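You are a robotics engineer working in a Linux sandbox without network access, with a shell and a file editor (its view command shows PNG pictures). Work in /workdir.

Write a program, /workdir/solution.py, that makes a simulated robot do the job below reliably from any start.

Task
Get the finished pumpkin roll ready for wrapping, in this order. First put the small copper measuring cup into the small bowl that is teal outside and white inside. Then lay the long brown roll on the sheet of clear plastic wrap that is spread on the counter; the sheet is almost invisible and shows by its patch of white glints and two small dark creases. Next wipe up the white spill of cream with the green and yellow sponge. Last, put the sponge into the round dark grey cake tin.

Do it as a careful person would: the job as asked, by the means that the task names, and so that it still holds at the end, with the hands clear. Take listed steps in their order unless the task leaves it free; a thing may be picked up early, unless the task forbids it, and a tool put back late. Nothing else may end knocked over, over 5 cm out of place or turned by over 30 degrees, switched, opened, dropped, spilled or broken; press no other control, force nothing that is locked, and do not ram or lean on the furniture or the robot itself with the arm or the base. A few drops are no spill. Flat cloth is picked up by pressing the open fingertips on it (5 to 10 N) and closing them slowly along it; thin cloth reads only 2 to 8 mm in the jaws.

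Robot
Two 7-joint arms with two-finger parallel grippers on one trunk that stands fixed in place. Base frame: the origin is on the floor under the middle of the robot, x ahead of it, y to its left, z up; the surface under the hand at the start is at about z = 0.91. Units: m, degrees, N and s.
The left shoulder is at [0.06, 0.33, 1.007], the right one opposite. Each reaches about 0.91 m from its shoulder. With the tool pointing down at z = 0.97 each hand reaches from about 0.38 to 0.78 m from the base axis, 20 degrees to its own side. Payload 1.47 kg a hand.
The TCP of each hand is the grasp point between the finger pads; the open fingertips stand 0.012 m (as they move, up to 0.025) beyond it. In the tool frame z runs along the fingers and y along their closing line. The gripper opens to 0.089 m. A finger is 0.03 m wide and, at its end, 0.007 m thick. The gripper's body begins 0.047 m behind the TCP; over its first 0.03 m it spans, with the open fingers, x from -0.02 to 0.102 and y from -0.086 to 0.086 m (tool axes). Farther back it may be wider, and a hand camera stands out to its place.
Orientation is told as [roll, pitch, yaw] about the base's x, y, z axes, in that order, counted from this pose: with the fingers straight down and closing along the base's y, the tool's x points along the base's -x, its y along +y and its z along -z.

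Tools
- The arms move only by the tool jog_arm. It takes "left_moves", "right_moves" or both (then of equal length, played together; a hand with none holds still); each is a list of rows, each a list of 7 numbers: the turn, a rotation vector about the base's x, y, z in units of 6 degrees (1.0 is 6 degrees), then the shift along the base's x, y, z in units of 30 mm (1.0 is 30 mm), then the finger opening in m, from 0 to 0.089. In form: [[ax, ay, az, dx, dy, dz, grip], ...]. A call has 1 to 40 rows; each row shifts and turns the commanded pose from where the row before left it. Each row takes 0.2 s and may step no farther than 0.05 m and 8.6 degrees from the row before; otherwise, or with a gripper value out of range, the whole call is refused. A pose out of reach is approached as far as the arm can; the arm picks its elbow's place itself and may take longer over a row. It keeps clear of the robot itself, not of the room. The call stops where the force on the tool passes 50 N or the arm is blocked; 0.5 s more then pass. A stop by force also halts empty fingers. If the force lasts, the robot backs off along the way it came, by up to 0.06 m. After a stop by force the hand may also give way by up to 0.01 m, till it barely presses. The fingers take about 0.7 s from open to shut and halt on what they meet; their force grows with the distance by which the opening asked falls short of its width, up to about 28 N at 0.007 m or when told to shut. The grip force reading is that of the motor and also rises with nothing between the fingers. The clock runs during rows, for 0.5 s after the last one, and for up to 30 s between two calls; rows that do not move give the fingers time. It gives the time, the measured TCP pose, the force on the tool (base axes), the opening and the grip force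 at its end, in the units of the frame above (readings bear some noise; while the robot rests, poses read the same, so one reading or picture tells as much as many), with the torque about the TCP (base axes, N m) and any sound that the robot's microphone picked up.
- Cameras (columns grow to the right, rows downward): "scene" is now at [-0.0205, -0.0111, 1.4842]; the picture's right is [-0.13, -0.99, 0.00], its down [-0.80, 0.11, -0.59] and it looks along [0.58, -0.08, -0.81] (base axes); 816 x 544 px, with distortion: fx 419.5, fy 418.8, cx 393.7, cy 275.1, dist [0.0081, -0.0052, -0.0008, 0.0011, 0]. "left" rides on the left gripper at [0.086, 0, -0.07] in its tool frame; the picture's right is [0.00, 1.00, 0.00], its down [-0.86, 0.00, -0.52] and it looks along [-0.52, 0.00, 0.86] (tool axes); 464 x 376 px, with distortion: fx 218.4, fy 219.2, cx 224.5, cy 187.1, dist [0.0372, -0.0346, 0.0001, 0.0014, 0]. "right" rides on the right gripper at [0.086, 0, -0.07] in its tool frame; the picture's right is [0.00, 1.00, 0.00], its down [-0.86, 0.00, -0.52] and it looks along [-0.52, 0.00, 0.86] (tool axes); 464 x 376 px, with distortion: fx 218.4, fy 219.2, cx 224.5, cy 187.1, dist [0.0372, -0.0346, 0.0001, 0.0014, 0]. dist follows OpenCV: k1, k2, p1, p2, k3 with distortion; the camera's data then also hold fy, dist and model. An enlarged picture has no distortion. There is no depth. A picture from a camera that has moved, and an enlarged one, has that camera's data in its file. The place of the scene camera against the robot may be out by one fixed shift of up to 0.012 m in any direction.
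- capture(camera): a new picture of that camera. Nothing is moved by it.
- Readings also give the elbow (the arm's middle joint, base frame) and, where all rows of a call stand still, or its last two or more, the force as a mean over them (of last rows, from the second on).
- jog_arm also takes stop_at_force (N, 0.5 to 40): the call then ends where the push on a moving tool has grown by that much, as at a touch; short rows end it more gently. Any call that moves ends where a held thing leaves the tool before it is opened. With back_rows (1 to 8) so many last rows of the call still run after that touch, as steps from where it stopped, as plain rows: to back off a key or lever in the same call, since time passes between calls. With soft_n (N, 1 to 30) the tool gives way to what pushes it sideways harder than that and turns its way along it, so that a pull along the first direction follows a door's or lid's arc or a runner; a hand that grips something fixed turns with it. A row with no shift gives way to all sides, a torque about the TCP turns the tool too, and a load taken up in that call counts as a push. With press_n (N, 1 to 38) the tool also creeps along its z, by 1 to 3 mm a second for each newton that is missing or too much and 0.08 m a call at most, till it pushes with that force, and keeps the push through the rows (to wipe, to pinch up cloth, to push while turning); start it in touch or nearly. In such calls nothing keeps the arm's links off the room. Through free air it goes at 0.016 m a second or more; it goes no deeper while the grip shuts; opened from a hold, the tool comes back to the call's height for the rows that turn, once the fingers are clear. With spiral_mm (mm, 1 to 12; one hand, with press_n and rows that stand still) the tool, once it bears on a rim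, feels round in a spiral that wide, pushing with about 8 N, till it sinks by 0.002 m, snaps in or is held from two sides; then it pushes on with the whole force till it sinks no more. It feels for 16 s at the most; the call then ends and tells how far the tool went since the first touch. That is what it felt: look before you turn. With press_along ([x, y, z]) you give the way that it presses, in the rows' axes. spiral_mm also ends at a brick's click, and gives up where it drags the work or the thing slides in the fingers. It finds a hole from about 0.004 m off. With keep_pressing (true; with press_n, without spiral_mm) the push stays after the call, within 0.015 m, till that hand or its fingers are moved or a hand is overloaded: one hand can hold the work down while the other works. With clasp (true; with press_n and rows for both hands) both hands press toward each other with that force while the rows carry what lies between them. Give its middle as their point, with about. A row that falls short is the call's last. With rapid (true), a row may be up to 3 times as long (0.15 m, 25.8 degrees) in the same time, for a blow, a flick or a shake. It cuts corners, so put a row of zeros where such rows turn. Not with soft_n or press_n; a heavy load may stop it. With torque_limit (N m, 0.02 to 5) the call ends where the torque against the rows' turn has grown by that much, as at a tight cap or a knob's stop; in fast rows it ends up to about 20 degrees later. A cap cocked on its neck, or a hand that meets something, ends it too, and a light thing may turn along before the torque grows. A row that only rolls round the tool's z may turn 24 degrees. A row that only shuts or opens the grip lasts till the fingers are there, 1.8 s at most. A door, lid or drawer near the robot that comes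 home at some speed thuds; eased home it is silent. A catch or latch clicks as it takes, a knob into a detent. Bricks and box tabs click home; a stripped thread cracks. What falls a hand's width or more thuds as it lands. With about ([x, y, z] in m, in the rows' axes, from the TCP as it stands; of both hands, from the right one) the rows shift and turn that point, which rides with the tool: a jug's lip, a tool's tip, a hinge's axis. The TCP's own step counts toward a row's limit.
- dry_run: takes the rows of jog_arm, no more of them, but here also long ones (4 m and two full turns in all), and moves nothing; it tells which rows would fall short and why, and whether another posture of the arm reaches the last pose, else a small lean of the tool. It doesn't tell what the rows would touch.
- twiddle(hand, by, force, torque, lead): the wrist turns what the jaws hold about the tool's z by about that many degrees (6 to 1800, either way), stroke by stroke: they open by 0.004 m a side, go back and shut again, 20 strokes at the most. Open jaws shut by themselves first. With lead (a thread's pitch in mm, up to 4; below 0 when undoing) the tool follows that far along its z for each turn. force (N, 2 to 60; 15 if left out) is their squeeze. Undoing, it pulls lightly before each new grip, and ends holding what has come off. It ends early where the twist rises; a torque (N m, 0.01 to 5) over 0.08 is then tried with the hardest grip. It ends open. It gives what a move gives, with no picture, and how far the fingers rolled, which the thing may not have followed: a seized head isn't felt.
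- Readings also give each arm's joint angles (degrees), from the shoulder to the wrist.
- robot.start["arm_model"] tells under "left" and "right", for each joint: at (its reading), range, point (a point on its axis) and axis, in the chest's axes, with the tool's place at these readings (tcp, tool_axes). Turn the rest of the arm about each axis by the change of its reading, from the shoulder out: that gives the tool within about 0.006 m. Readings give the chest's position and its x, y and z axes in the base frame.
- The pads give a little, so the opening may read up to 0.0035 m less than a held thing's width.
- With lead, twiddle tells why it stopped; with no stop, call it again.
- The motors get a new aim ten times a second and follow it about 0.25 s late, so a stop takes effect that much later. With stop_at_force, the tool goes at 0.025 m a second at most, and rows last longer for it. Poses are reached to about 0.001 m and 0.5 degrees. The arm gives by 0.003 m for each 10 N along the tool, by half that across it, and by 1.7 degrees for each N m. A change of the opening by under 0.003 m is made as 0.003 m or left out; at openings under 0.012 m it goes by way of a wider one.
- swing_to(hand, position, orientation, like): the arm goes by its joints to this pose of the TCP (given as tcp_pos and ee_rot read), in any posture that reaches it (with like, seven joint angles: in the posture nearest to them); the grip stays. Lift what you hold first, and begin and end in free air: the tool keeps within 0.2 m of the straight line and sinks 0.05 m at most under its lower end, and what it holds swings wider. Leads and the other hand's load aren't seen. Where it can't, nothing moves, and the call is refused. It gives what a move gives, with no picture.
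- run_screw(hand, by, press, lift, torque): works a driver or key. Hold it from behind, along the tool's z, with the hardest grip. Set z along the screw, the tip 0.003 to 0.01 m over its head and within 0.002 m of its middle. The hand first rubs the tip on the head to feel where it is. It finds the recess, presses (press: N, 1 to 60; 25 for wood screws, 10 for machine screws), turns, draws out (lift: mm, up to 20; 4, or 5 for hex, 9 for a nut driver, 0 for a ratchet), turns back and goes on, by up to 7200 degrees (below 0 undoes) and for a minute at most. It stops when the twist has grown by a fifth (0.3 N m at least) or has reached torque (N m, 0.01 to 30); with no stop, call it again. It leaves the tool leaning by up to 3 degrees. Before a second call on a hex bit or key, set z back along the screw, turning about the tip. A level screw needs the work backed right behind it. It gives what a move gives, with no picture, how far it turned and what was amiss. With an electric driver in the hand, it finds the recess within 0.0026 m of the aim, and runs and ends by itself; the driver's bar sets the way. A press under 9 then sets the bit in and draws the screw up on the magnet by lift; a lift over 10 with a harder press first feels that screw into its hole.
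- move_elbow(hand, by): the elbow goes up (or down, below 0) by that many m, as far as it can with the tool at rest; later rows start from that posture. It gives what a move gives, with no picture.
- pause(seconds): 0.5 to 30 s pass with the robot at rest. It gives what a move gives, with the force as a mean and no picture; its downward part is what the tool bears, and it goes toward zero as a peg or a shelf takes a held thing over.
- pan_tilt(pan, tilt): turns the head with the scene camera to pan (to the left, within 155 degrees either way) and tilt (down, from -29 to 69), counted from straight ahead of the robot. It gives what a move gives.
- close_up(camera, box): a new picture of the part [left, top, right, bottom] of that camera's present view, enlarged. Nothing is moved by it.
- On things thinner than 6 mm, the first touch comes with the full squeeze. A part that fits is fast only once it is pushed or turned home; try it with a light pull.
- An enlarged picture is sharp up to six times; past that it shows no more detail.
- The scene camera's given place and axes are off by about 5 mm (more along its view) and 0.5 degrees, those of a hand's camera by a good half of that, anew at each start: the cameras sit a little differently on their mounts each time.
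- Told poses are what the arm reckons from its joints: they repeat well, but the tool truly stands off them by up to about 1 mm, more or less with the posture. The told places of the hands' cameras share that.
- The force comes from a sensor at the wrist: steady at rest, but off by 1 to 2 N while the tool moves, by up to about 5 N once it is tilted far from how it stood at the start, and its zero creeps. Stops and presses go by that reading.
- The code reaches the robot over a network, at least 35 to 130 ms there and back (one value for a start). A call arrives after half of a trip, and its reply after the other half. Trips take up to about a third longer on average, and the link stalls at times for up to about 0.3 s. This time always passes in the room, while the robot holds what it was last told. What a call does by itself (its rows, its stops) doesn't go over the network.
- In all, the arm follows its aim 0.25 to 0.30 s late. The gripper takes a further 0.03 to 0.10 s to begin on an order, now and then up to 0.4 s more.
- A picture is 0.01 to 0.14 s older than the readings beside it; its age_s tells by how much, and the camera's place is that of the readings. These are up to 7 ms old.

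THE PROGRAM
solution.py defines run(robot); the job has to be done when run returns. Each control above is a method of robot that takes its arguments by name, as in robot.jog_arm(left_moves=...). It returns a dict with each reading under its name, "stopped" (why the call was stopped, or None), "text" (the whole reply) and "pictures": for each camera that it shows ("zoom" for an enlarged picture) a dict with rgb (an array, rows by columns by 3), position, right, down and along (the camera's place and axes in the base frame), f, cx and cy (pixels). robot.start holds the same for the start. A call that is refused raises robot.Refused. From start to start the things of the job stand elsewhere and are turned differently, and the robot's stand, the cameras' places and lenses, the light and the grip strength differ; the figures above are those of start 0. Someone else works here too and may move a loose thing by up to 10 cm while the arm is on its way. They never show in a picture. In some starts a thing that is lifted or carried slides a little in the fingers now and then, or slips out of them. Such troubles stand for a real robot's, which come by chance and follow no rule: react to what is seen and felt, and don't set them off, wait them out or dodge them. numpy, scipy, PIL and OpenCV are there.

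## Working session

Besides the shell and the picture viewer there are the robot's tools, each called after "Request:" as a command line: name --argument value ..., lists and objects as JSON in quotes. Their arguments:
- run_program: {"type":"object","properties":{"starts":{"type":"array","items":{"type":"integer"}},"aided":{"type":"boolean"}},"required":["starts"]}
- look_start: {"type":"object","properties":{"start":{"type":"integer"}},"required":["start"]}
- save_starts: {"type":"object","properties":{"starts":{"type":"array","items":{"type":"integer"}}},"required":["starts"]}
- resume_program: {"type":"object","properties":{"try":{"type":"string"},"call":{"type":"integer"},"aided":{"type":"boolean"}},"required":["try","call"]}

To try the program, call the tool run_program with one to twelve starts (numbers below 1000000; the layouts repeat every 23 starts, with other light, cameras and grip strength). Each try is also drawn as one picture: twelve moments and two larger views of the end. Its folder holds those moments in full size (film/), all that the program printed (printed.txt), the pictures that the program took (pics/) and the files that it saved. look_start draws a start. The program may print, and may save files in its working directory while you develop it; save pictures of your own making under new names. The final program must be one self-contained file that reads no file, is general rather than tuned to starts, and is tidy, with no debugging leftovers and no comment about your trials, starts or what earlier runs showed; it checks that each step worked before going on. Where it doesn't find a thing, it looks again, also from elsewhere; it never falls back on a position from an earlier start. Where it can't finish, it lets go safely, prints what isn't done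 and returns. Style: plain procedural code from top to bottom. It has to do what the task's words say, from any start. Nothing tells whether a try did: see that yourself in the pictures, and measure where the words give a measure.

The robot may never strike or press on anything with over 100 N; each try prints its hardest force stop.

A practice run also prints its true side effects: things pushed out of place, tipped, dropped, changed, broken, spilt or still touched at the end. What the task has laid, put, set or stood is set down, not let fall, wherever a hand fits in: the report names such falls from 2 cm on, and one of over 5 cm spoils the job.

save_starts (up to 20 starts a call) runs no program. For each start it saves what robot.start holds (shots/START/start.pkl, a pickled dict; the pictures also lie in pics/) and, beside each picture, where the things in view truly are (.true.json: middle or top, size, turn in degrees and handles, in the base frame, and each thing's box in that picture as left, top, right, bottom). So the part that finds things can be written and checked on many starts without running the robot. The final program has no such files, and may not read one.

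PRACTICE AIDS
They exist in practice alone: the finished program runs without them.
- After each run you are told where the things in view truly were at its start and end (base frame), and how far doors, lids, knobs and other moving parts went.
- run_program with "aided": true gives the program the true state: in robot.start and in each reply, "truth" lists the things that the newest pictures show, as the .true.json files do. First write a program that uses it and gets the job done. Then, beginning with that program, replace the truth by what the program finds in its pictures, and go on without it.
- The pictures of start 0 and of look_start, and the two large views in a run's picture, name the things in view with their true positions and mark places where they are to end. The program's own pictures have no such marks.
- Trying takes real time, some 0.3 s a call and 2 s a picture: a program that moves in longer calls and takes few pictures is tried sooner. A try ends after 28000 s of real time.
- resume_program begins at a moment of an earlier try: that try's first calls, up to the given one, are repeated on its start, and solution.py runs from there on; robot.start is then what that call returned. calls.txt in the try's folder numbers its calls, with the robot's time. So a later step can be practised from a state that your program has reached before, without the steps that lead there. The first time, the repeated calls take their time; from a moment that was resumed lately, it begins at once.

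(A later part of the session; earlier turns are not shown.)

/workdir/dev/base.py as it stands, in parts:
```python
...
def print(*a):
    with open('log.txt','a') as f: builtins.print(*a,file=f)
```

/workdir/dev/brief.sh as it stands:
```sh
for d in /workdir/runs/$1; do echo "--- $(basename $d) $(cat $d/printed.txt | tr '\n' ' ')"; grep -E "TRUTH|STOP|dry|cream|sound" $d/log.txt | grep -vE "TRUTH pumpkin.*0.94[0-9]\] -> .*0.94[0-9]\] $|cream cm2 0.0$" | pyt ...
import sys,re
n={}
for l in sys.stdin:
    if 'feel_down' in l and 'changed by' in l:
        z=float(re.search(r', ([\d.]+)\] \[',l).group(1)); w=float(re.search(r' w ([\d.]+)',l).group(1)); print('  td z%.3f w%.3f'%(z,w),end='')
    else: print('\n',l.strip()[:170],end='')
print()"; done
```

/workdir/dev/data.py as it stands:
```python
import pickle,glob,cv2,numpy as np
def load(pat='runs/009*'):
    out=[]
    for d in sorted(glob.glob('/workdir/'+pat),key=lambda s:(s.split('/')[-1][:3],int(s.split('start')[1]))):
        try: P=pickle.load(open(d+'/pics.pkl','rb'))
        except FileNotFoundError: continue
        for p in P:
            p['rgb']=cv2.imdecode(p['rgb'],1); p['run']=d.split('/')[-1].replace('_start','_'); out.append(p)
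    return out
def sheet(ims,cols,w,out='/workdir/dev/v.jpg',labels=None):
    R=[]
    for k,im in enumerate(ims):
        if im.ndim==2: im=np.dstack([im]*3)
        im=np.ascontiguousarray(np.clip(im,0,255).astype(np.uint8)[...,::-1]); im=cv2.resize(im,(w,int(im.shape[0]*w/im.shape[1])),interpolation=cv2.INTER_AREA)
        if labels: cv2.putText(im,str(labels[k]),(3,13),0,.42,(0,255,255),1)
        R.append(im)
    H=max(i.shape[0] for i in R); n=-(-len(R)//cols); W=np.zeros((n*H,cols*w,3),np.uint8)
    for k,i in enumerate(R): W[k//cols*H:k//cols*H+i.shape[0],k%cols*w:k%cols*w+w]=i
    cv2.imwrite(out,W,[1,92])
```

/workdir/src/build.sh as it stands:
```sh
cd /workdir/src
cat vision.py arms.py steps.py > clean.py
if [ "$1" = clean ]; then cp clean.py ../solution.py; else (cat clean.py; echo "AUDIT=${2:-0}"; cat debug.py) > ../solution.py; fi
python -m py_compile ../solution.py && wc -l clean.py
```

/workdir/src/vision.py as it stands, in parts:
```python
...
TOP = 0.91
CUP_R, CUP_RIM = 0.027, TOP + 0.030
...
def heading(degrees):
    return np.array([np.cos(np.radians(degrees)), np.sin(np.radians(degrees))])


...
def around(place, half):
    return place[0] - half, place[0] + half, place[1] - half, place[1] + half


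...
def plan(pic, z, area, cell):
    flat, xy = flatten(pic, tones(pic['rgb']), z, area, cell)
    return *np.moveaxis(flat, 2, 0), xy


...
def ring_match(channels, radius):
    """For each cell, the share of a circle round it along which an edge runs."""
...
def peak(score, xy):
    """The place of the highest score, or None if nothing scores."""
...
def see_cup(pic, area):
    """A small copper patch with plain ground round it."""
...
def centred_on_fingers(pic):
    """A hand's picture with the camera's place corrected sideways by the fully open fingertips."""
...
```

```bash
cd /workdir; sh src/build.sh dev
```

```text
859 clean.py
```

Request:
run_program --starts '[115,116,117,118,119,120,121,122,123,124,125,126]'

```text
start 115: the program ran to its end; ended at 158 s after 122 calls; force stops 0; side effects: none; picture: runs/021_start115/film.png
truly, at the start (base frame, m): copper measuring cup middle [0.52, -0.457, 0.925], turned -178.0 degrees; cereal bowl middle [0.68, -0.27, 0.944], turned -90.0 degrees; pumpkin roll middle [0.38, -0.161, 0.946]; plastic wrap sheet middle [0.425, -0.396, 0.91], its own corners [[0.245, -0.245, 0.91], [0.312, -0.495, 0.91], [0.605, -0.545, 0.91], [0.536, -0.327, 0.91]], 96% lying open; sponge middle [0.264, 0.113, 0.926]; cake tin middle [0.444, 0.269, 0.947], turned 86.0 degrees; tap lever middle [0.545, -0.093, 0.967], turned to 0.0 degrees (shut 0.0, open 55.0)
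truly, at the end (base frame, m): copper measuring cup middle [0.671, -0.271, 0.933], turned -154.0 degrees; cereal bowl middle [0.68, -0.27, 0.944], turned -90.0 degrees; pumpkin roll middle [0.433, -0.399, 0.946]; plastic wrap sheet middle [0.425, -0.396, 0.91], its own corners [[0.245, -0.245, 0.91], [0.312, -0.495, 0.91], [0.605, -0.545, 0.91], [0.536, -0.327, 0.91]], 96% lying open; sponge middle [0.444, 0.271, 0.93]; cake tin middle [0.444, 0.269, 0.947], turned 86.0 degrees
truly, parts that move: tap lever turns from 0 (shut) to 55 (open) degrees: 0 at the start, 0 to 0 on the way, 0 at the end
All four steps are done.

start 116: the program ran to its end; ended at 198 s after 160 calls; force stops 0; side effects: none; picture: runs/021_start116/film.png
truly, at the start (base frame, m): copper measuring cup middle [0.433, -0.484, 0.925], turned -7.0 degrees; cereal bowl middle [0.68, -0.27, 0.944], turned -90.0 degrees; pumpkin roll middle [0.38, -0.161, 0.946]; plastic wrap sheet middle [0.425, -0.396, 0.91], its own corners [[0.245, -0.245, 0.91], [0.312, -0.495, 0.91], [0.605, -0.545, 0.91], [0.536, -0.327, 0.91]], 96% lying open; sponge middle [0.28, 0.093, 0.926]; cake tin middle [0.309, 0.328, 0.947], turned -20.0 degrees; tap lever middle [0.545, -0.093, 0.967], turned to 0.0 degrees (shut 0.0, open 55.0); right sink cover middle [0.78, 0.097, 0.903], turned -90.0 degrees
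truly, at the end (base frame, m): copper measuring cup middle [0.691, -0.264, 0.933], turned 23.0 degrees; cereal bowl middle [0.68, -0.27, 0.944], turned -90.0 degrees; pumpkin roll middle [0.431, -0.401, 0.945]; plastic wrap sheet middle [0.425, -0.396, 0.91], its own corners [[0.245, -0.245, 0.91], [0.312, -0.495, 0.91], [0.605, -0.545, 0.91], [0.536, -0.327, 0.91]], 96% lying open; sponge middle [0.305, 0.329, 0.93]; cake tin middle [0.309, 0.328, 0.947], turned -20.0 degrees
truly, parts that move: tap lever turns from 0 (shut) to 55 (open) degrees: 0 at the start, 0 to 0 on the way, 0 at the end
All four steps are done.

start 117: the program ran to its end; ended at 165 s after 126 calls; force stops 0; side effects: none; picture: runs/021_start117/film.png
truly, at the start (base frame, m): copper measuring cup middle [0.391, -0.413, 0.925], turned 128.0 degrees; cereal bowl middle [0.64, -0.157, 0.944], turned -179.0 degrees; pumpkin roll middle [0.38, -0.161, 0.946]; plastic wrap sheet middle [0.425, -0.396, 0.91], its own corners [[0.245, -0.245, 0.91], [0.312, -0.495, 0.91], [0.605, -0.545, 0.91], [0.536, -0.327, 0.91]], 96% lying open; sponge middle [0.298, 0.253, 0.926]; cake tin middle [0.485, 0.186, 0.947], turned 98.0 degrees; tap lever middle [0.545, -0.093, 0.967], turned to 0.0 degrees (shut 0.0, open 55.0)
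truly, at the end (base frame, m): copper measuring cup middle [0.632, -0.151, 0.933], turned 162.0 degrees; cereal bowl middle [0.64, -0.157, 0.944], turned -179.0 degrees; pumpkin roll middle [0.43, -0.395, 0.945]; plastic wrap sheet middle [0.425, -0.396, 0.91], its own corners [[0.245, -0.245, 0.91], [0.312, -0.495, 0.91], [0.605, -0.545, 0.91], [0.536, -0.327, 0.91]], 96% lying open; sponge middle [0.479, 0.188, 0.93]; cake tin middle [0.485, 0.186, 0.947], turned 98.0 degrees
truly, parts that move: tap lever turns from 0 (shut) to 55 (open) degrees: 0 at the start, 0 to 0 on the way, 0 at the end
All four steps are done.

start 118: the program ran to its end; ended at 149 s after 122 calls; force stops 0; side effects: none; picture: runs/021_start118/film.png
truly, at the start (base frame, m): copper measuring cup middle [0.543, -0.252, 0.925], turned 80.0 degrees; cereal bowl middle [0.68, -0.22, 0.944], turned -90.0 degrees; pumpkin roll middle [0.38, -0.111, 0.946]; plastic wrap sheet middle [0.425, -0.346, 0.91], its own corners [[0.245, -0.195, 0.91], [0.312, -0.445, 0.91], [0.605, -0.495, 0.91], [0.536, -0.277, 0.91]], 96% lying open; sponge middle [0.373, 0.162, 0.926]; cake tin middle [0.361, 0.364, 0.947], turned 19.0 degrees; tap lever middle [0.545, -0.043, 0.967], turned to 0.0 degrees (shut 0.0, open 55.0)
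truly, at the end (base frame, m): copper measuring cup middle [0.686, -0.213, 0.933], turned 51.0 degrees; cereal bowl middle [0.68, -0.22, 0.944], turned -90.0 degrees; pumpkin roll middle [0.431, -0.354, 0.946]; plastic wrap sheet middle [0.425, -0.346, 0.91], its own corners [[0.245, -0.195, 0.91], [0.312, -0.445, 0.91], [0.605, -0.495, 0.91], [0.536, -0.277, 0.91]], 96% lying open; sponge middle [0.355, 0.365, 0.93]; cake tin middle [0.361, 0.364, 0.947], turned 19.0 degrees
truly, parts that move: tap lever turns from 0 (shut) to 55 (open) degrees: 0 at the start, 0 to 0 on the way, 0 at the end
All four steps are done.

start 119: the program ran to its end; ended at 164 s after 128 calls; force stops 0; side effects: none; picture: runs/021_start119/film.png
truly, at the start (base frame, m): copper measuring cup middle [0.511, -0.33, 0.925], turned 21.0 degrees; cereal bowl middle [0.7, -0.421, 0.944], turned 76.0 degrees; pumpkin roll middle [0.38, -0.161, 0.946]; plastic wrap sheet middle [0.425, -0.396, 0.91], its own corners [[0.245, -0.245, 0.91], [0.312, -0.495, 0.91], [0.605, -0.545, 0.91], [0.536, -0.327, 0.91]], 96% lying open; sponge middle [0.259, 0.232, 0.926]; cake tin middle [0.449, 0.375, 0.947], turned 12.0 degrees; tap lever middle [0.545, -0.093, 0.967], turned to 0.0 degrees (shut 0.0, open 55.0)
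truly, at the end (base frame, m): copper measuring cup middle [0.711, -0.411, 0.933], turned 19.0 degrees; cereal bowl middle [0.7, -0.421, 0.944], turned 76.0 degrees; pumpkin roll middle [0.432, -0.391, 0.946]; plastic wrap sheet middle [0.425, -0.396, 0.91], its own corners [[0.245, -0.245, 0.91], [0.312, -0.495, 0.91], [0.605, -0.545, 0.91], [0.536, -0.327, 0.91]], 96% lying open; sponge middle [0.445, 0.374, 0.93]; cake tin middle [0.449, 0.375, 0.947], turned 12.0 degrees
truly, parts that move: tap lever turns from 0 (shut) to 55 (open) degrees: 0 at the start, 0 to 0 on the way, 0 at the end
All four steps are done.

start 120: the program ran to its end; ended at 174 s after 125 calls; force stops 0; side effects: none; picture: runs/021_start120/film.png
truly, at the start (base frame, m): copper measuring cup middle [0.329, -0.767, 0.925], turned -170.0 degrees; cereal bowl middle [0.73, -0.62, 0.944], turned -90.0 degrees; pumpkin roll middle [0.43, -0.511, 0.946]; plastic wrap sheet middle [0.475, -0.746, 0.91], its own corners [[0.295, -0.595, 0.91], [0.362, -0.845, 0.91], [0.655, -0.895, 0.91], [0.586, -0.677, 0.91]], 96% lying open; sponge middle [0.318, -0.029, 0.926]; cake tin middle [0.514, -0.056, 0.947], turned 0.0 degrees
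truly, at the end (base frame, m): copper measuring cup middle [0.719, -0.621, 0.933], turned -176.0 degrees; cereal bowl middle [0.73, -0.62, 0.944], turned -90.0 degrees; pumpkin roll middle [0.468, -0.739, 0.945]; plastic wrap sheet middle [0.475, -0.746, 0.91], its own corners [[0.295, -0.595, 0.91], [0.362, -0.845, 0.91], [0.655, -0.895, 0.91], [0.586, -0.677, 0.91]], 96% lying open; sponge middle [0.5, -0.061, 0.93]; cake tin middle [0.514, -0.056, 0.947], turned 0.0 degrees; tap lever middle [0.595, -0.443, 0.967], turned to 0.0 degrees (shut 0.0, open 55.0)
truly, parts that move: tap lever turns from 0 (shut) to 55 (open) degrees: 0 at the start, 0 to 0 on the way, 0 at the end
All four steps are done.

start 121: the program ran to its end; ended at 165 s after 122 calls; force stops 0; side effects: none; picture: runs/021_start121/film.png
truly, at the start (base frame, m): copper measuring cup middle [0.512, -0.468, 0.925], turned 105.0 degrees; cereal bowl middle [0.68, -0.22, 0.944], turned -90.0 degrees; pumpkin roll middle [0.38, -0.111, 0.946]; plastic wrap sheet middle [0.425, -0.346, 0.91], its own corners [[0.245, -0.195, 0.91], [0.312, -0.445, 0.91], [0.605, -0.495, 0.91], [0.536, -0.277, 0.91]], 96% lying open; sponge middle [0.267, 0.228, 0.926]; cake tin middle [0.46, 0.392, 0.947], turned 166.0 degrees; tap lever middle [0.545, -0.043, 0.967], turned to 0.0 degrees (shut 0.0, open 55.0)
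truly, at the end (base frame, m): copper measuring cup middle [0.682, -0.218, 0.933], turned 163.0 degrees; cereal bowl middle [0.68, -0.22, 0.944], turned -90.0 degrees; pumpkin roll middle [0.431, -0.354, 0.946]; plastic wrap sheet middle [0.425, -0.346, 0.91], its own corners [[0.245, -0.195, 0.91], [0.312, -0.445, 0.91], [0.605, -0.495, 0.91], [0.536, -0.277, 0.91]], 96% lying open; sponge middle [0.455, 0.397, 0.93]; cake tin middle [0.46, 0.392, 0.947], turned 166.0 degrees
truly, parts that move: tap lever turns from 0 (shut) to 55 (open) degrees: 0 at the start, 0 to 0 on the way, 0 at the end
All four steps are done.

start 122: the program ran to its end; ended at 163 s after 122 calls; force stops 0; side effects: none; picture: runs/021_start122/film.png
truly, at the start (base frame, m): copper measuring cup middle [0.448, -0.394, 0.925], turned -36.0 degrees; cereal bowl middle [0.657, -0.142, 0.944], turned 71.0 degrees; pumpkin roll middle [0.38, -0.161, 0.946]; plastic wrap sheet middle [0.425, -0.396, 0.91], its own corners [[0.245, -0.245, 0.91], [0.312, -0.495, 0.91], [0.605, -0.545, 0.91], [0.536, -0.327, 0.91]], 96% lying open; sponge middle [0.264, 0.171, 0.926]; cake tin middle [0.495, 0.302, 0.947], turned 160.0 degrees; tap lever middle [0.545, -0.093, 0.967], turned to 0.0 degrees (shut 0.0, open 55.0)
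truly, at the end (base frame, m): copper measuring cup middle [0.669, -0.141, 0.933], turned -8.0 degrees; cereal bowl middle [0.657, -0.142, 0.944], turned 71.0 degrees; pumpkin roll middle [0.432, -0.403, 0.946]; plastic wrap sheet middle [0.425, -0.396, 0.91], its own corners [[0.245, -0.245, 0.91], [0.312, -0.495, 0.91], [0.605, -0.545, 0.91], [0.536, -0.327, 0.91]], 96% lying open; sponge middle [0.488, 0.302, 0.93]; cake tin middle [0.495, 0.302, 0.947], turned 160.0 degrees
truly, parts that move: tap lever turns from 0 (shut) to 55 (open) degrees: 0 at the start, 0 to 0 on the way, 0 at the end
All four steps are done.

start 123: the program ran to its end; ended at 191 s after 144 calls; force stops 0; side effects: none; picture: runs/021_start123/film.png
truly, at the start (base frame, m): copper measuring cup middle [0.329, -0.314, 0.925], turned -165.0 degrees; cereal bowl middle [0.665, -0.098, 0.944], turned -82.0 degrees; pumpkin roll middle [0.38, -0.111, 0.946]; plastic wrap sheet middle [0.425, -0.346, 0.91], its own corners [[0.245, -0.195, 0.91], [0.312, -0.445, 0.91], [0.605, -0.495, 0.91], [0.536, -0.277, 0.91]], 96% lying open; sponge middle [0.255, 0.155, 0.926]; cake tin middle [0.448, 0.418, 0.947], turned -86.0 degrees; tap lever middle [0.545, -0.043, 0.967], turned to 0.0 degrees (shut 0.0, open 55.0)
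truly, at the end (base frame, m): copper measuring cup middle [0.657, -0.101, 0.933], turned -143.0 degrees; cereal bowl middle [0.665, -0.098, 0.944], turned -83.0 degrees; pumpkin roll middle [0.414, -0.341, 0.946]; plastic wrap sheet middle [0.425, -0.346, 0.91], its own corners [[0.245, -0.195, 0.91], [0.312, -0.445, 0.91], [0.605, -0.495, 0.91], [0.536, -0.277, 0.91]], 96% lying open; sponge middle [0.44, 0.416, 0.93]; cake tin middle [0.448, 0.418, 0.947], turned -86.0 degrees
truly, parts that move: tap lever turns from 0 (shut) to 55 (open) degrees: 0 at the start, 0 to 0 on the way, 0 at the end
All four steps are done.

start 124: the program ran to its end; ended at 175 s after 127 calls; force stops 0; side effects: none; picture: runs/021_start124/film.png
truly, at the start (base frame, m): copper measuring cup middle [0.549, -0.528, 0.925], turned 158.0 degrees; cereal bowl middle [0.689, -0.156, 0.944], turned 178.0 degrees; pumpkin roll middle [0.38, -0.161, 0.946]; plastic wrap sheet middle [0.425, -0.396, 0.91], its own corners [[0.245, -0.245, 0.91], [0.312, -0.495, 0.91], [0.605, -0.545, 0.91], [0.536, -0.327, 0.91]], 96% lying open; sponge middle [0.294, 0.193, 0.926]; cake tin middle [0.499, 0.216, 0.947], turned -78.0 degrees; tap lever middle [0.545, -0.093, 0.967], turned to 0.0 degrees (shut 0.0, open 55.0)
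truly, at the end (base frame, m): copper measuring cup middle [0.68, -0.156, 0.933], turned -164.0 degrees; cereal bowl middle [0.689, -0.156, 0.944], turned 178.0 degrees; pumpkin roll middle [0.43, -0.394, 0.945]; plastic wrap sheet middle [0.425, -0.396, 0.91], its own corners [[0.245, -0.245, 0.91], [0.312, -0.495, 0.91], [0.604, -0.545, 0.91], [0.536, -0.327, 0.91]], 96% lying open; sponge middle [0.494, 0.218, 0.93]; cake tin middle [0.499, 0.216, 0.947], turned -78.0 degrees
truly, parts that move: tap lever turns from 0 (shut) to 55 (open) degrees: 0 at the start, 0 to 0 on the way, 0 at the end
All four steps are done.

start 125: the program ran to its end; ended at 176 s after 129 calls; force stops 0; side effects: none; picture: runs/021_start125/film.png
truly, at the start (base frame, m): copper measuring cup middle [0.25, -0.317, 0.925], turned 151.0 degrees; cereal bowl middle [0.686, -0.225, 0.944], turned -90.0 degrees; pumpkin roll middle [0.38, -0.161, 0.946]; plastic wrap sheet middle [0.425, -0.396, 0.91], its own corners [[0.245, -0.245, 0.91], [0.312, -0.495, 0.91], [0.605, -0.545, 0.91], [0.536, -0.327, 0.91]], 96% lying open; sponge middle [0.244, 0.203, 0.926]; cake tin middle [0.489, 0.331, 0.947], turned -116.0 degrees; tap lever middle [0.545, -0.093, 0.967], turned to 0.0 degrees (shut 0.0, open 55.0)
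truly, at the end (base frame, m): copper measuring cup middle [0.677, -0.218, 0.933], turned 164.0 degrees; cereal bowl middle [0.686, -0.225, 0.944], turned -90.0 degrees; pumpkin roll middle [0.41, -0.386, 0.946]; plastic wrap sheet middle [0.425, -0.396, 0.91], its own corners [[0.245, -0.246, 0.91], [0.312, -0.495, 0.91], [0.605, -0.545, 0.91], [0.536, -0.327, 0.91]], 96% lying open; sponge middle [0.488, 0.336, 0.93]; cake tin middle [0.489, 0.331, 0.947], turned -116.0 degrees
truly, parts that move: tap lever turns from 0 (shut) to 55 (open) degrees: 0 at the start, 0 to 0 on the way, 0 at the end
All four steps are done.

start 126: the program ran to its end; ended at 107 s after 83 calls; force stops 0; side effects: copper cup is still touched; sponge was laid on the spill, not wiped over it; picture: runs/021_start126/film.png
truly, at the start (base frame, m): copper measuring cup middle [0.486, -0.498, 0.925], turned 42.0 degrees; cereal bowl middle [0.704, -0.42, 0.944], turned 13.0 degrees; pumpkin roll middle [0.38, -0.161, 0.946]; plastic wrap sheet middle [0.425, -0.396, 0.91], its own corners [[0.245, -0.245, 0.91], [0.312, -0.495, 0.91], [0.605, -0.545, 0.91], [0.536, -0.327, 0.91]], 96% lying open; sponge middle [0.297, 0.192, 0.926]; cake tin middle [0.508, 0.198, 0.947], turned 105.0 degrees; tap lever middle [0.545, -0.093, 0.967], turned to 0.0 degrees (shut 0.0, open 55.0)
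truly, at the end (base frame, m): copper measuring cup middle [0.435, -0.4, 1.336], turned -19.0 degrees; cereal bowl middle [0.704, -0.42, 0.944], turned 13.0 degrees; pumpkin roll middle [0.38, -0.161, 0.946]; plastic wrap sheet middle [0.425, -0.396, 0.91], its own corners [[0.245, -0.245, 0.91], [0.312, -0.495, 0.91], [0.605, -0.545, 0.91], [0.536, -0.327, 0.91]], 96% lying open; sponge middle [0.297, 0.192, 0.926]; cake tin middle [0.508, 0.198, 0.947], turned 105.0 degrees
truly, parts that move: tap lever turns from 0 (shut) to 55 (open) degrees: 0 at the start, 0 to 0 on the way, 0 at the end
Stopped: the cup was not found.
Not done: cup into bowl, roll onto wrap, wiping up the spill, sponge into tin.
```

```bash
cd /workdir; ls runs | tail -3; sed -n '/== put_in_cup/,$p' runs/021_start126/log.txt | cut -c1-200 | head -32; for s in 116 123; do echo "-- $s"; grep -B2 -A2 "left the tool" runs/021_start$s/log.txt | cut -c1-170; done
```

```text
021_start124
021_start125
021_start126
== put_in_cup
8 15.7 look_at/travel r [0.572, -0.395, 1.185] [0, 31, 173] F [0.4, -0.1, -0.3] w 0.0888 0.1  
   see bowl {'xy': [0.701, -0.423], 'score': 0.949} 
10 17.5 look_at/travel r [0.425, -0.474, 1.2] [0, 16, 158] F [0.6, 0.2, -0.3] w 0.0888 0.0  
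   see cup {'xy': [0.475, -0.506], 'score': 0.9, 'yaw': 40.0} 
14 19.9 reach_round/come_down_to r [0.474, -0.506, 1.031] [0, 15, 178] F [0.3, -0.1, 0.5] w 0.0888 0.1  
   see cup {'xy': [0.478, -0.506], 'score': 0.738, 'yaw': 45.0} 
18 21.3 reach_round/home_in r [0.479, -0.506, 1.03] [0, 15, -171] F [0.3, 0.1, 0.1] w 0.0888 0.1  
   see cup {'xy': [0.479, -0.511], 'score': 0.741, 'yaw': 45.0} 
21 22.4 reach_round/home_in r [0.479, -0.512, 1.03] [0, 15, -172] F [0.0, 0.1, 0.2] w 0.0888 0.0  
22 23.4 reach_round/set_height r [0.48, -0.512, 0.994] [0, 15, -172] F [0.1, 0.0, 0.6] w 0.0759 0.1  
23 27.5 feel_down/set_height r [0.479, -0.511, 0.944] [0, 15, -172] F [0.0, -0.1, -0.1] w 0.0759 0.2  
24 30.3 put_in/take_cup/set_fingers r [0.479, -0.511, 0.944] [0, 15, -172] F [0.2, 0.3, 0.6] w 0.0281 27.2  
25 32.5 take_cup/carry r [0.48, -0.512, 0.98] [0, 15, -172] F [-0.1, 0.1, -0.1] w 0.0281 26.8  
26 36.8 glide_toward_bowl/carry r [0.565, -0.477, 0.979] [0, 15, -172] F [-0.1, -0.1, -0.2] w 0.0281 26.9  
28 39.5 bring/carry r [0.702, -0.422, 1.051] [0, 20, 172] F [-0.2, -0.1, -0.2] w 0.0281 27.3  
   see bowl {'xy': [0.706, -0.421], 'score': 0.509} 
32 40.6 set_down_in/home_in r [0.706, -0.421, 1.051] [0, 20, 172] F [-0.1, -0.2, -0.2] w 0.0281 27.4  
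33 42.2 set_down_in/carry r [0.707, -0.421, 1.028] [0, 20, 172] F [0.0, -0.2, -0.4] w 0.0281 26.8  
34 48.4 feel_down/set_height r [0.707, -0.421, 0.952] [0, 20, 172] F [-0.2, 0.0, 0.8] w 0.0281 27.1 STOP stopped in row 28 (right hand): the force on the tool changed by as much as was asked; the 
35 49.4 set_down_in/release/set_fingers r [0.707, -0.421, 0.952] [0, 20, 172] F [-0.1, 0.1, 0.4] w 0.0373 0.1  
36 51.8 release/set_height r [0.707, -0.421, 1.038] [0, 20, 172] F [0.0, -0.2, -0.3] w 0.0373 0.1  
37 53.0 set_down_in/release/set_fingers r [0.707, -0.421, 1.039] [0, 20, 172] F [0.1, -0.1, -0.2] w 0.0883 0.0  
39 54.9 travel/rise r [0.706, -0.421, 1.18] [0, 20, 172] F [-0.4, -0.2, 0.0] w 0.0883 0.1  
40 56.5 look_at/travel r [0.561, -0.4, 1.185] [0, 31, 172] F [0.2, -0.4, 0.2] w 0.0883 0.0  
   see bowl {'xy': [0.702, -0.422], 'score': 0.951} 
   see cup None 
43 57.5 look_at/travel r [0.557, -0.401, 1.184] [0, 31, 172] F [0.2, -0.2, -0.1] w 0.0883 0.1  
   see bowl {'xy': [0.701, -0.42], 'score': 0.949} 
45 59.3 look_at/travel r [0.419, -0.485, 1.199] [0, 16, 157] F [0.1, 0.1, -0.4] w 0.0883 0.1  
   see cup None 
47 61.9 survey/park r [0.42, -0.363, 1.328] [0, 10, 180] F [0.0, -0.4, -0.6] w 0.0883 0.1  
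-- 116
-- 123
```

```bash
cd /workdir; cat > dev/t23.py <<'E'
from ev import *
P=[p for p in load('runs/021_start126') if p['cam']=='right']
sheet([p['rgb'] for p in P[1:7]],3,400,labels=[str(p['n'])+p['tag'] for p in P[1:7]])
E
cd dev; python t23.py
```

```text
(no output)
```

View /workdir/dev/v.jpg

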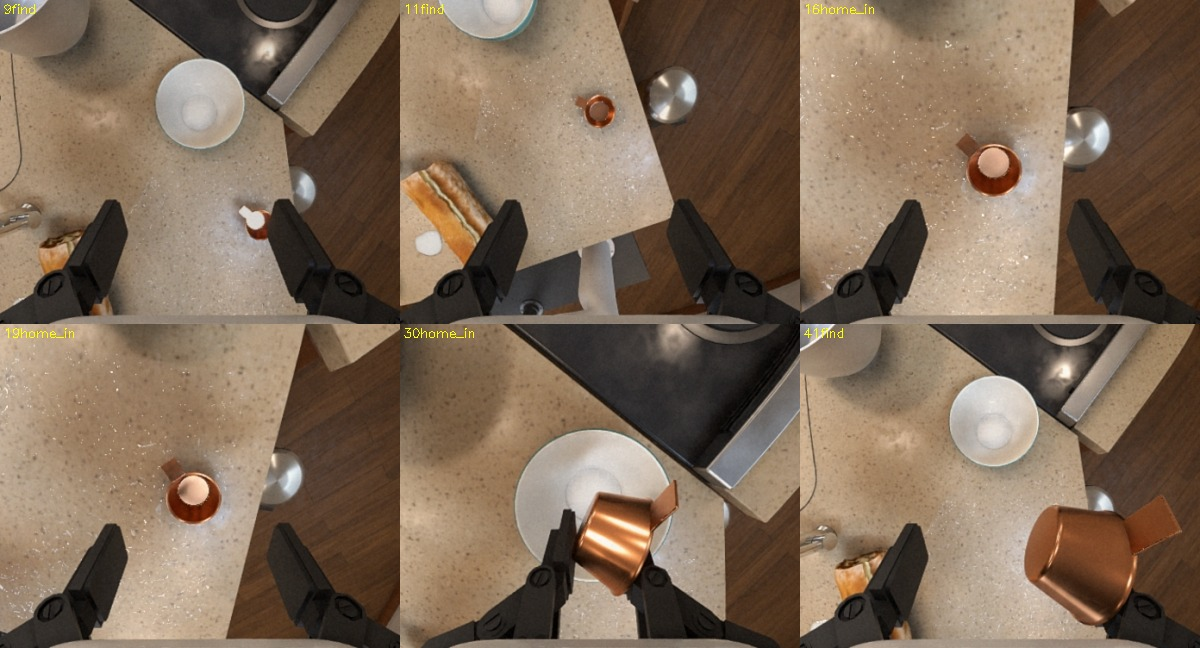

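```bash
cd /workdir; cat > dev/t24.py <<'E'
from ev import *
from vision import *
P=[p for p in load('runs/021_start126') if p['cam']=='right' and p['tag']=='home_in'][:2]
c=np.array([.486,-.498])-.009*heading(42); print('true',c)
for p in P:
    q=centred_on_fingers(p); print('shift',np.round((q['position']-p['position'])*1e3,1),'cx',p['cx'],p['f'])
    for r in (p,q):
        print('  ',see_cup(r,around(c,.1)))
        for z in (CUP_RIM,TOP+.002):
            red, blue, light, xy = plan(r, z, around(c, 0.085), .0015)
            print('      ',z,peak(ring_match([red, blue, light], CUP_R / .0015) * (np.linalg.norm(xy - c, axis=2) < 0.02), xy))
    pic=p; row, middle, scale = int(pic['cy'] + 0.33 * pic['f']), int(pic['cx']), pic['f']
    near, far = int(0.26 * scale), int(0.5 * scale)
    grey = np.log(pic['rgb'][row - 18:row + 18].mean(axis=2) + 20)
    slope = cv2.Sobel(cv2.GaussianBlur(grey, (5, 5), 1), -1, 1, 0)
    left = middle - far + slope[:, middle - far:middle - near].argmax(axis=1)
    right = middle + near + slope[:, middle + near:middle + far].argmin(axis=1)
    print(left[::4],right[::4],((left+right)/2-pic['cx'])[::4].round(1))
E
cd dev; python t24.py; cd ..; for s in 116 123; do echo "-- $s"; sh dev/brief.sh "021_start$s" | cut -c1-250; grep -c take_ runs/021_start$s/log.txt; done
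```

```text
true [ 0.4793117  -0.50402218]
shift [0. 0. 0.] cx 224.5 218.4
   {'xy': array([ 0.47869507, -0.50750422]), 'score': np.float32(0.7392019), 'yaw': 45}
       0.9400000000000001 {'xy': array([ 0.4783221 , -0.50656894]), 'score': np.float32(0.9047767)}
       0.912 {'xy': array([ 0.46640075, -0.50663906]), 'score': np.float32(0.78204167)}
   {'xy': array([ 0.47869507, -0.50750422]), 'score': np.float32(0.7392019), 'yaw': 45}
       0.9400000000000001 {'xy': array([ 0.4783221 , -0.50656894]), 'score': np.float32(0.9047767)}
       0.912 {'xy': array([ 0.46640075, -0.50663906]), 'score': np.float32(0.78204167)}
[141 141 142 144 145 146 147 148 147] [302 301 301 301 301 300 300 300 300] [-3.  -3.5 -3.  -2.  -1.5 -1.5 -1.  -0.5 -1. ]
shift [ 0.7 -4.3  0. ] cx 224.5 218.4
   {'xy': array([ 0.47885675, -0.5076949 ]), 'score': np.float32(0.746704), 'yaw': 45}
       0.9400000000000001 {'xy': array([ 0.47966255, -0.50663909]), 'score': np.float32(0.9097316)}
       0.912 {'xy': array([ 0.46722086, -0.50823138]), 'score': np.float32(0.7314184)}
   {'xy': array([ 0.48027334, -0.51190606]), 'score': np.float32(0.74846345), 'yaw': 45}
       0.9400000000000001 {'xy': array([ 0.47977366, -0.51108889]), 'score': np.float32(0.91954553)}
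       0.912 {'xy': array([ 0.46759949, -0.51270969]), 'score': np.float32(0.74538636)}
[141 141 142 143 145 145 147 148 147] [292 292 291 290 289 288 287 286 284] [-8.  -8.  -8.  -8.  -7.5 -8.  -7.5 -7.5 -9. ]
-- 116
--- 021_start116 All four steps are done. 
  td z0.952 w0.056  td z0.958 w0.089  td z0.949 w0.089  td z0.957 w0.089  td z0.950 w0.089  td z0.955 w0.089  td z0.962 w0.056  td z0.949 w0.049  td z0.953 w0.049
11
-- 123
--- 021_start123 All four steps are done. 
  td z0.953 w0.056  td z0.958 w0.089  td z0.952 w0.089  td z0.958 w0.089  td z0.954 w0.089  td z0.963 w0.056  td z0.948 w0.049  td z0.953 w0.049
11
```

```bash
cd /workdir; cat > dev/t25.py <<'E'
from ev import *
from vision import *
import glob
def fo(pic):
    row, middle, scale = int(pic['cy'] + 0.33 * pic['f']), int(pic['cx']), pic['f']
    near, far = int(0.26 * scale), int(0.5 * scale)
    grey = np.log(pic['rgb'][row - 18:row + 18].mean(axis=2) + 20)
    slope = cv2.Sobel(cv2.GaussianBlur(grey, (5, 5), 1), -1, 1, 0)
    left = middle - far + slope[:, middle - far:middle - near].argmax(axis=1)
    right = middle + near + slope[:, middle + near:middle + far].argmin(axis=1)
    o = (left + right) / 2 - pic['cx']
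    return np.median(o)*120/scale, np.ptp(np.percentile(o,[20,80])), np.median(right-left)/scale
G=[]
for d in sorted(glob.glob('/workdir/runs/02[01]*'))+sorted(glob.glob('/workdir/runs/016*')):
    P=load('runs/'+d.split('/')[-1])
    for cam in('left','right'):
        R=[fo(p) for p in P if p['cam']==cam and not p['zoom'] and p['tag'] in('survey','find','home_in','lies_in','enlarged')]
        R=np.array(R); ok=R[(R[:,1]<=1.5)]; 
        good=ok[abs(ok[:,2]-.79)<.06]
        G.append((d[-12:],cam,len(R),len(ok),len(good),np.round(np.median(good[:,2]),3) if len(good) else 0,np.round(np.median(good[:,0]),1) if len(good) else 0,np.round(np.ptp(good[:,0]),1) if len(good) else 0,np.round(ok[abs(ok[:,2]-.79)>=.06][:,2],2).tolist()))
a=np.array([g[2:8] for g in G],float); print(a.min(0),np.median(a,0),a.max(0))
for g in G:
    if g[7]>.7 or g[8] or g[4]<3: print(*g)
E
cd dev; python t25.py
```

```text
[ 1.   1.   0.   0.  -4.7  0. ] [14.    12.    11.     0.765 -0.35   0.3  ] [32.    21.    21.     0.845  4.1   11.8  ]
020_start104 left 18 15 13 0.788 1.1 0.0 [0.72, 0.7]
020_start104 right 20 18 17 0.842 -2.7 0.1 [0.55]
020_start105 left 16 14 13 0.76 1.4 0.3 [0.7]
020_start106 left 17 10 7 0.755 -0.5 0.0 [0.65, 0.64, 0.67]
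020_start107 left 11 10 6 0.742 0.8 0.3 [0.68, 0.66, 0.65, 0.65]
020_start108 left 17 12 11 0.778 -3.0 0.3 [0.71]
020_start112 left 17 13 11 0.733 -1.9 0.3 [0.68, 0.65]
020_start113 left 17 14 8 0.733 0.3 0.3 [0.73, 0.73, 0.68, 0.73, 0.73, 0.73]
020_start114 left 10 9 6 0.746 -1.4 0.3 [0.68, 0.65, 0.66]
020_start114 right 23 19 18 0.769 4.1 2.5 [0.72]
021_start116 left 9 5 3 0.751 -2.2 0.3 [0.7, 0.66]
021_start117 left 9 7 5 0.749 0.8 0.0 [0.68, 0.67]
021_start118 left 9 7 6 0.751 -3.0 0.1 [0.68]
021_start119 right 15 15 14 0.76 -2.9 0.3 [0.63]
021_start120 left 1 1 1 0.737 -3.3 0.0 []
021_start121 right 14 11 0 0 0 0 [0.72, 0.72, 0.7, 0.72, 0.72, 0.72, 0.72, 0.72, 0.72, 0.72, 0.72]
021_start122 left 9 7 5 0.765 0.3 0.0 [0.7, 0.69]
021_start123 left 9 8 6 0.733 0.3 11.8 [0.68, 0.65]
021_start124 left 9 5 4 0.786 -2.5 0.0 [0.72]
021_start125 left 9 5 5 0.783 -4.7 1.6 []
021_start126 right 18 10 2 0.762 2.2 0.0 [0.65, 0.71, 0.7, 0.7, 0.7, 0.71, 0.7, 0.7]
_start251877 left 10 9 6 0.755 0.7 0.3 [0.7, 0.67, 0.68]
16_start3517 left 10 9 7 0.778 1.1 0.3 [0.69, 0.68]
16_start3517 right 14 13 13 0.758 -2.5 1.8 []
6_start48211 left 10 5 4 0.768 -0.4 8.0 [0.69]
/016_start65 left 10 7 5 0.765 -2.2 0.3 [0.68, 0.65]
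/016_start67 right 14 13 12 0.751 0.8 0.0 [0.71]
/016_start68 left 10 7 5 0.76 3.3 0.3 [0.71, 0.68]
/016_start69 left 10 7 5 0.79 -0.3 0.3 [0.73, 0.71]
6_start70123 left 10 9 6 0.769 -0.8 0.0 [0.71, 0.68, 0.68]
_start904413 left 11 7 6 0.784 -1.6 0.3 [0.69]
```

```bash
cd /workdir; cat > dev/t26.py <<'E'
from ev import *
from vision import *
import glob,re
def fo(pic,grey):
    row, middle, scale = int(pic['cy'] + 0.33 * pic['f']), int(pic['cx']), pic['f']
    near, far = int(0.26 * scale), int(0.5 * scale)
    slope = cv2.Sobel(cv2.GaussianBlur(np.log(grey[row - 18:row + 18] + 20), (5, 5), 1), -1, 1, 0)
    left = middle - far + slope[:, middle - far:middle - near].argmax(axis=1)
    right = middle + near + slope[:, middle + near:middle + far].argmin(axis=1)
    o = (left + right) / 2 - pic['cx']
    return np.median(o)*120/scale, np.ptp(np.percentile(o,[20,80]))
S={'max':[],'mean':[]}; first={'max':[],'mean':[]}
for d in sorted(glob.glob('/workdir/runs/02[01]*'))+sorted(glob.glob('/workdir/runs/01[568]*')):
    P=load('runs/'+d.split('/')[-1]); L=open(d+'/log.txt').read().split('\n')
    W={'left':{0:.089},'right':{0:.089}}
    for l in L:
        m=re.match(r'(\d+) [\d.]+ \S+ ([lr]) .* w ([\d.]+)',l)
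        if m: W['left' if m[2]=='l' else 'right'][int(m[1])]=float(m[3])
    for cam in('left','right'):
        Q=[p for p in P if p['cam']==cam and not p['zoom'] and W[cam][max(k for k in W[cam] if k<p['n'])]>.087]
        G=[p['rgb'].mean(axis=2) for p in Q]
        one=np.array([fo(p,g) for p,g in zip(Q,G)]); ok=one[one[:,1]<=1.5]
        if len(ok)<3: continue
        ref=np.median(ok[:,0])
        for mode in S:
            for i,p in enumerate(Q):
                if p['tag']!='home_in': continue
                o,sp=fo(p,getattr(np,mode)(G[:i+1],axis=0)); S[mode].append((o-ref,sp))
                if abs(o-ref)>.6 or sp>1.5: print(mode,d[-12:],cam,i,round(o,1),round(ref,1),sp)
for m,v in S.items(): v=np.array(v); print(m,len(v),abs(v).max(0))
E
cd dev; python t26.py | tail -20
```

```text
max /015_start55 left 4 -2.2 -2.2 8.5
max /015_start57 right 3 2.2 2.2 7.0
max /015_start57 right 4 2.2 2.2 7.0
max /015_start59 left 4 -6.3 -1.9 10.0
max /015_start64 left 4 -3.8 -0.5 6.5
max 16_start2011 left 4 -0.8 3.8 10.5
max _start251877 left 4 -3.0 0.7 1.5
max /016_start65 left 4 -7.3 -2.2 5.0
max /016_start66 left 4 -2.5 3.3 13.0
max /016_start69 left 4 -4.9 -0.3 2.5
max 6_start70123 left 4 -6.5 -0.8 6.0
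max /018_start10 left 4 -2.2 2.5 10.5
max 18_start1003 left 4 0.5 0.5 12.5
max 018_start102 left 4 -3.0 1.1 5.5
max 018_start102 right 3 4.7 4.4 3.5
max 018_start103 right 3 -1.1 0.8 5.5
mean 018_start103 right 3 0.8 0.8 4.5
max 8_start70123 left 4 -6.3 -0.8 5.5
max 205 [ 5.76923077 14.5       ]
mean 205 [2.74725275 6.5       ]
```

```bash
cd /workdir; cat > dev/t27.py <<'E'
from ev import *
from vision import *
import glob,re,os
if not os.path.exists('fing.pkl'):
  D=[]
  for d in sorted(glob.glob('/workdir/runs/02[01]*'))+sorted(glob.glob('/workdir/runs/01[568]*')):
    P=load('runs/'+d.split('/')[-1]); L=open(d+'/log.txt').read().split('\n')
    W={'left':{0:.089},'right':{0:.089}}
    for l in L:
        m=re.match(r'(\d+) [\d.]+ \S+ ([lr]) .* w ([\d.]+)',l)
        if m: W['left' if m[2]=='l' else 'right'][int(m[1])]=float(m[3])
    for cam in('left','right'):
        Q=[{k:p[k] for k in('rgb','f','cx','cy','tag')} for p in P if p['cam']==cam and not p['zoom'] and W[cam][max(k for k in W[cam] if k<p['n'])]>.087]
        if len(Q)>3: D.append((d[-12:],cam,Q))
  pickle.dump(D,open('fing.pkl','wb'))
D=pickle.load(open('fing.pkl','rb'))
def sym(pic,cap):
    row, middle = int(pic['cy'] + 0.33 * pic['f']), int(pic['cx'])
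    grey = np.log(pic['rgb'][row - 18:row + 18].mean(axis=2) + 20)
    slope = cv2.Sobel(cv2.GaussianBlur(grey, (5, 5), 1), -1, 1, 0)
    reach = np.arange(int(0.29 * pic['f']), int(0.48 * pic['f']))
    return np.array([np.clip(np.minimum(slope[:, middle + s // 2 - reach], -slope[:, middle + (s + 1) // 2 + reach]).max(axis=1),0,cap).mean() for s in range(-30, 31)])
for cap in (1,2,5):
  E=[];E1=[]
  for run,cam,Q in D:
    S=np.array([sym(p,cap) for p in Q]); mm=lambda s:((np.argmax(s)-30)/2+int(Q[0]['cx'])-Q[0]['cx'])*120/Q[0]['f']
    ref=mm(np.array([sym(p,5) for p in Q]).sum(0))
    for i,p in enumerate(Q):
        E1.append(mm(S[:i+1].sum(0))-ref)
        if p['tag']=='home_in':
            E.append(E1[-1])
            if abs(E[-1])>.6: print(cap,run,cam,i,round(E[-1],1))
    if 'start126' in run: print('126',cam,ref)
  print(cap,len(E),np.abs(E).max(),len(E1),np.abs(E1).max(),np.mean(np.abs(E1)>.6))
E
cd dev; python t27.py | tail -20
```

```text
126 left -1.6483516483516483
1 021_start126 right 3 3.0
1 021_start126 right 4 3.0
126 right -1.0989010989010988
1 206 3.021978021978022 1256 3.2967032967032965 0.004777070063694267
126 left -1.6483516483516483
2 021_start126 right 3 3.0
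2 021_start126 right 4 3.0
126 right -1.0989010989010988
2 206 3.021978021978022 1256 3.2967032967032965 0.004777070063694267
126 left -1.6483516483516483
5 021_start126 right 3 3.3
5 021_start126 right 4 3.3
126 right -1.0989010989010988
5 206 3.2967032967032965 1256 3.2967032967032965 0.004777070063694267
```

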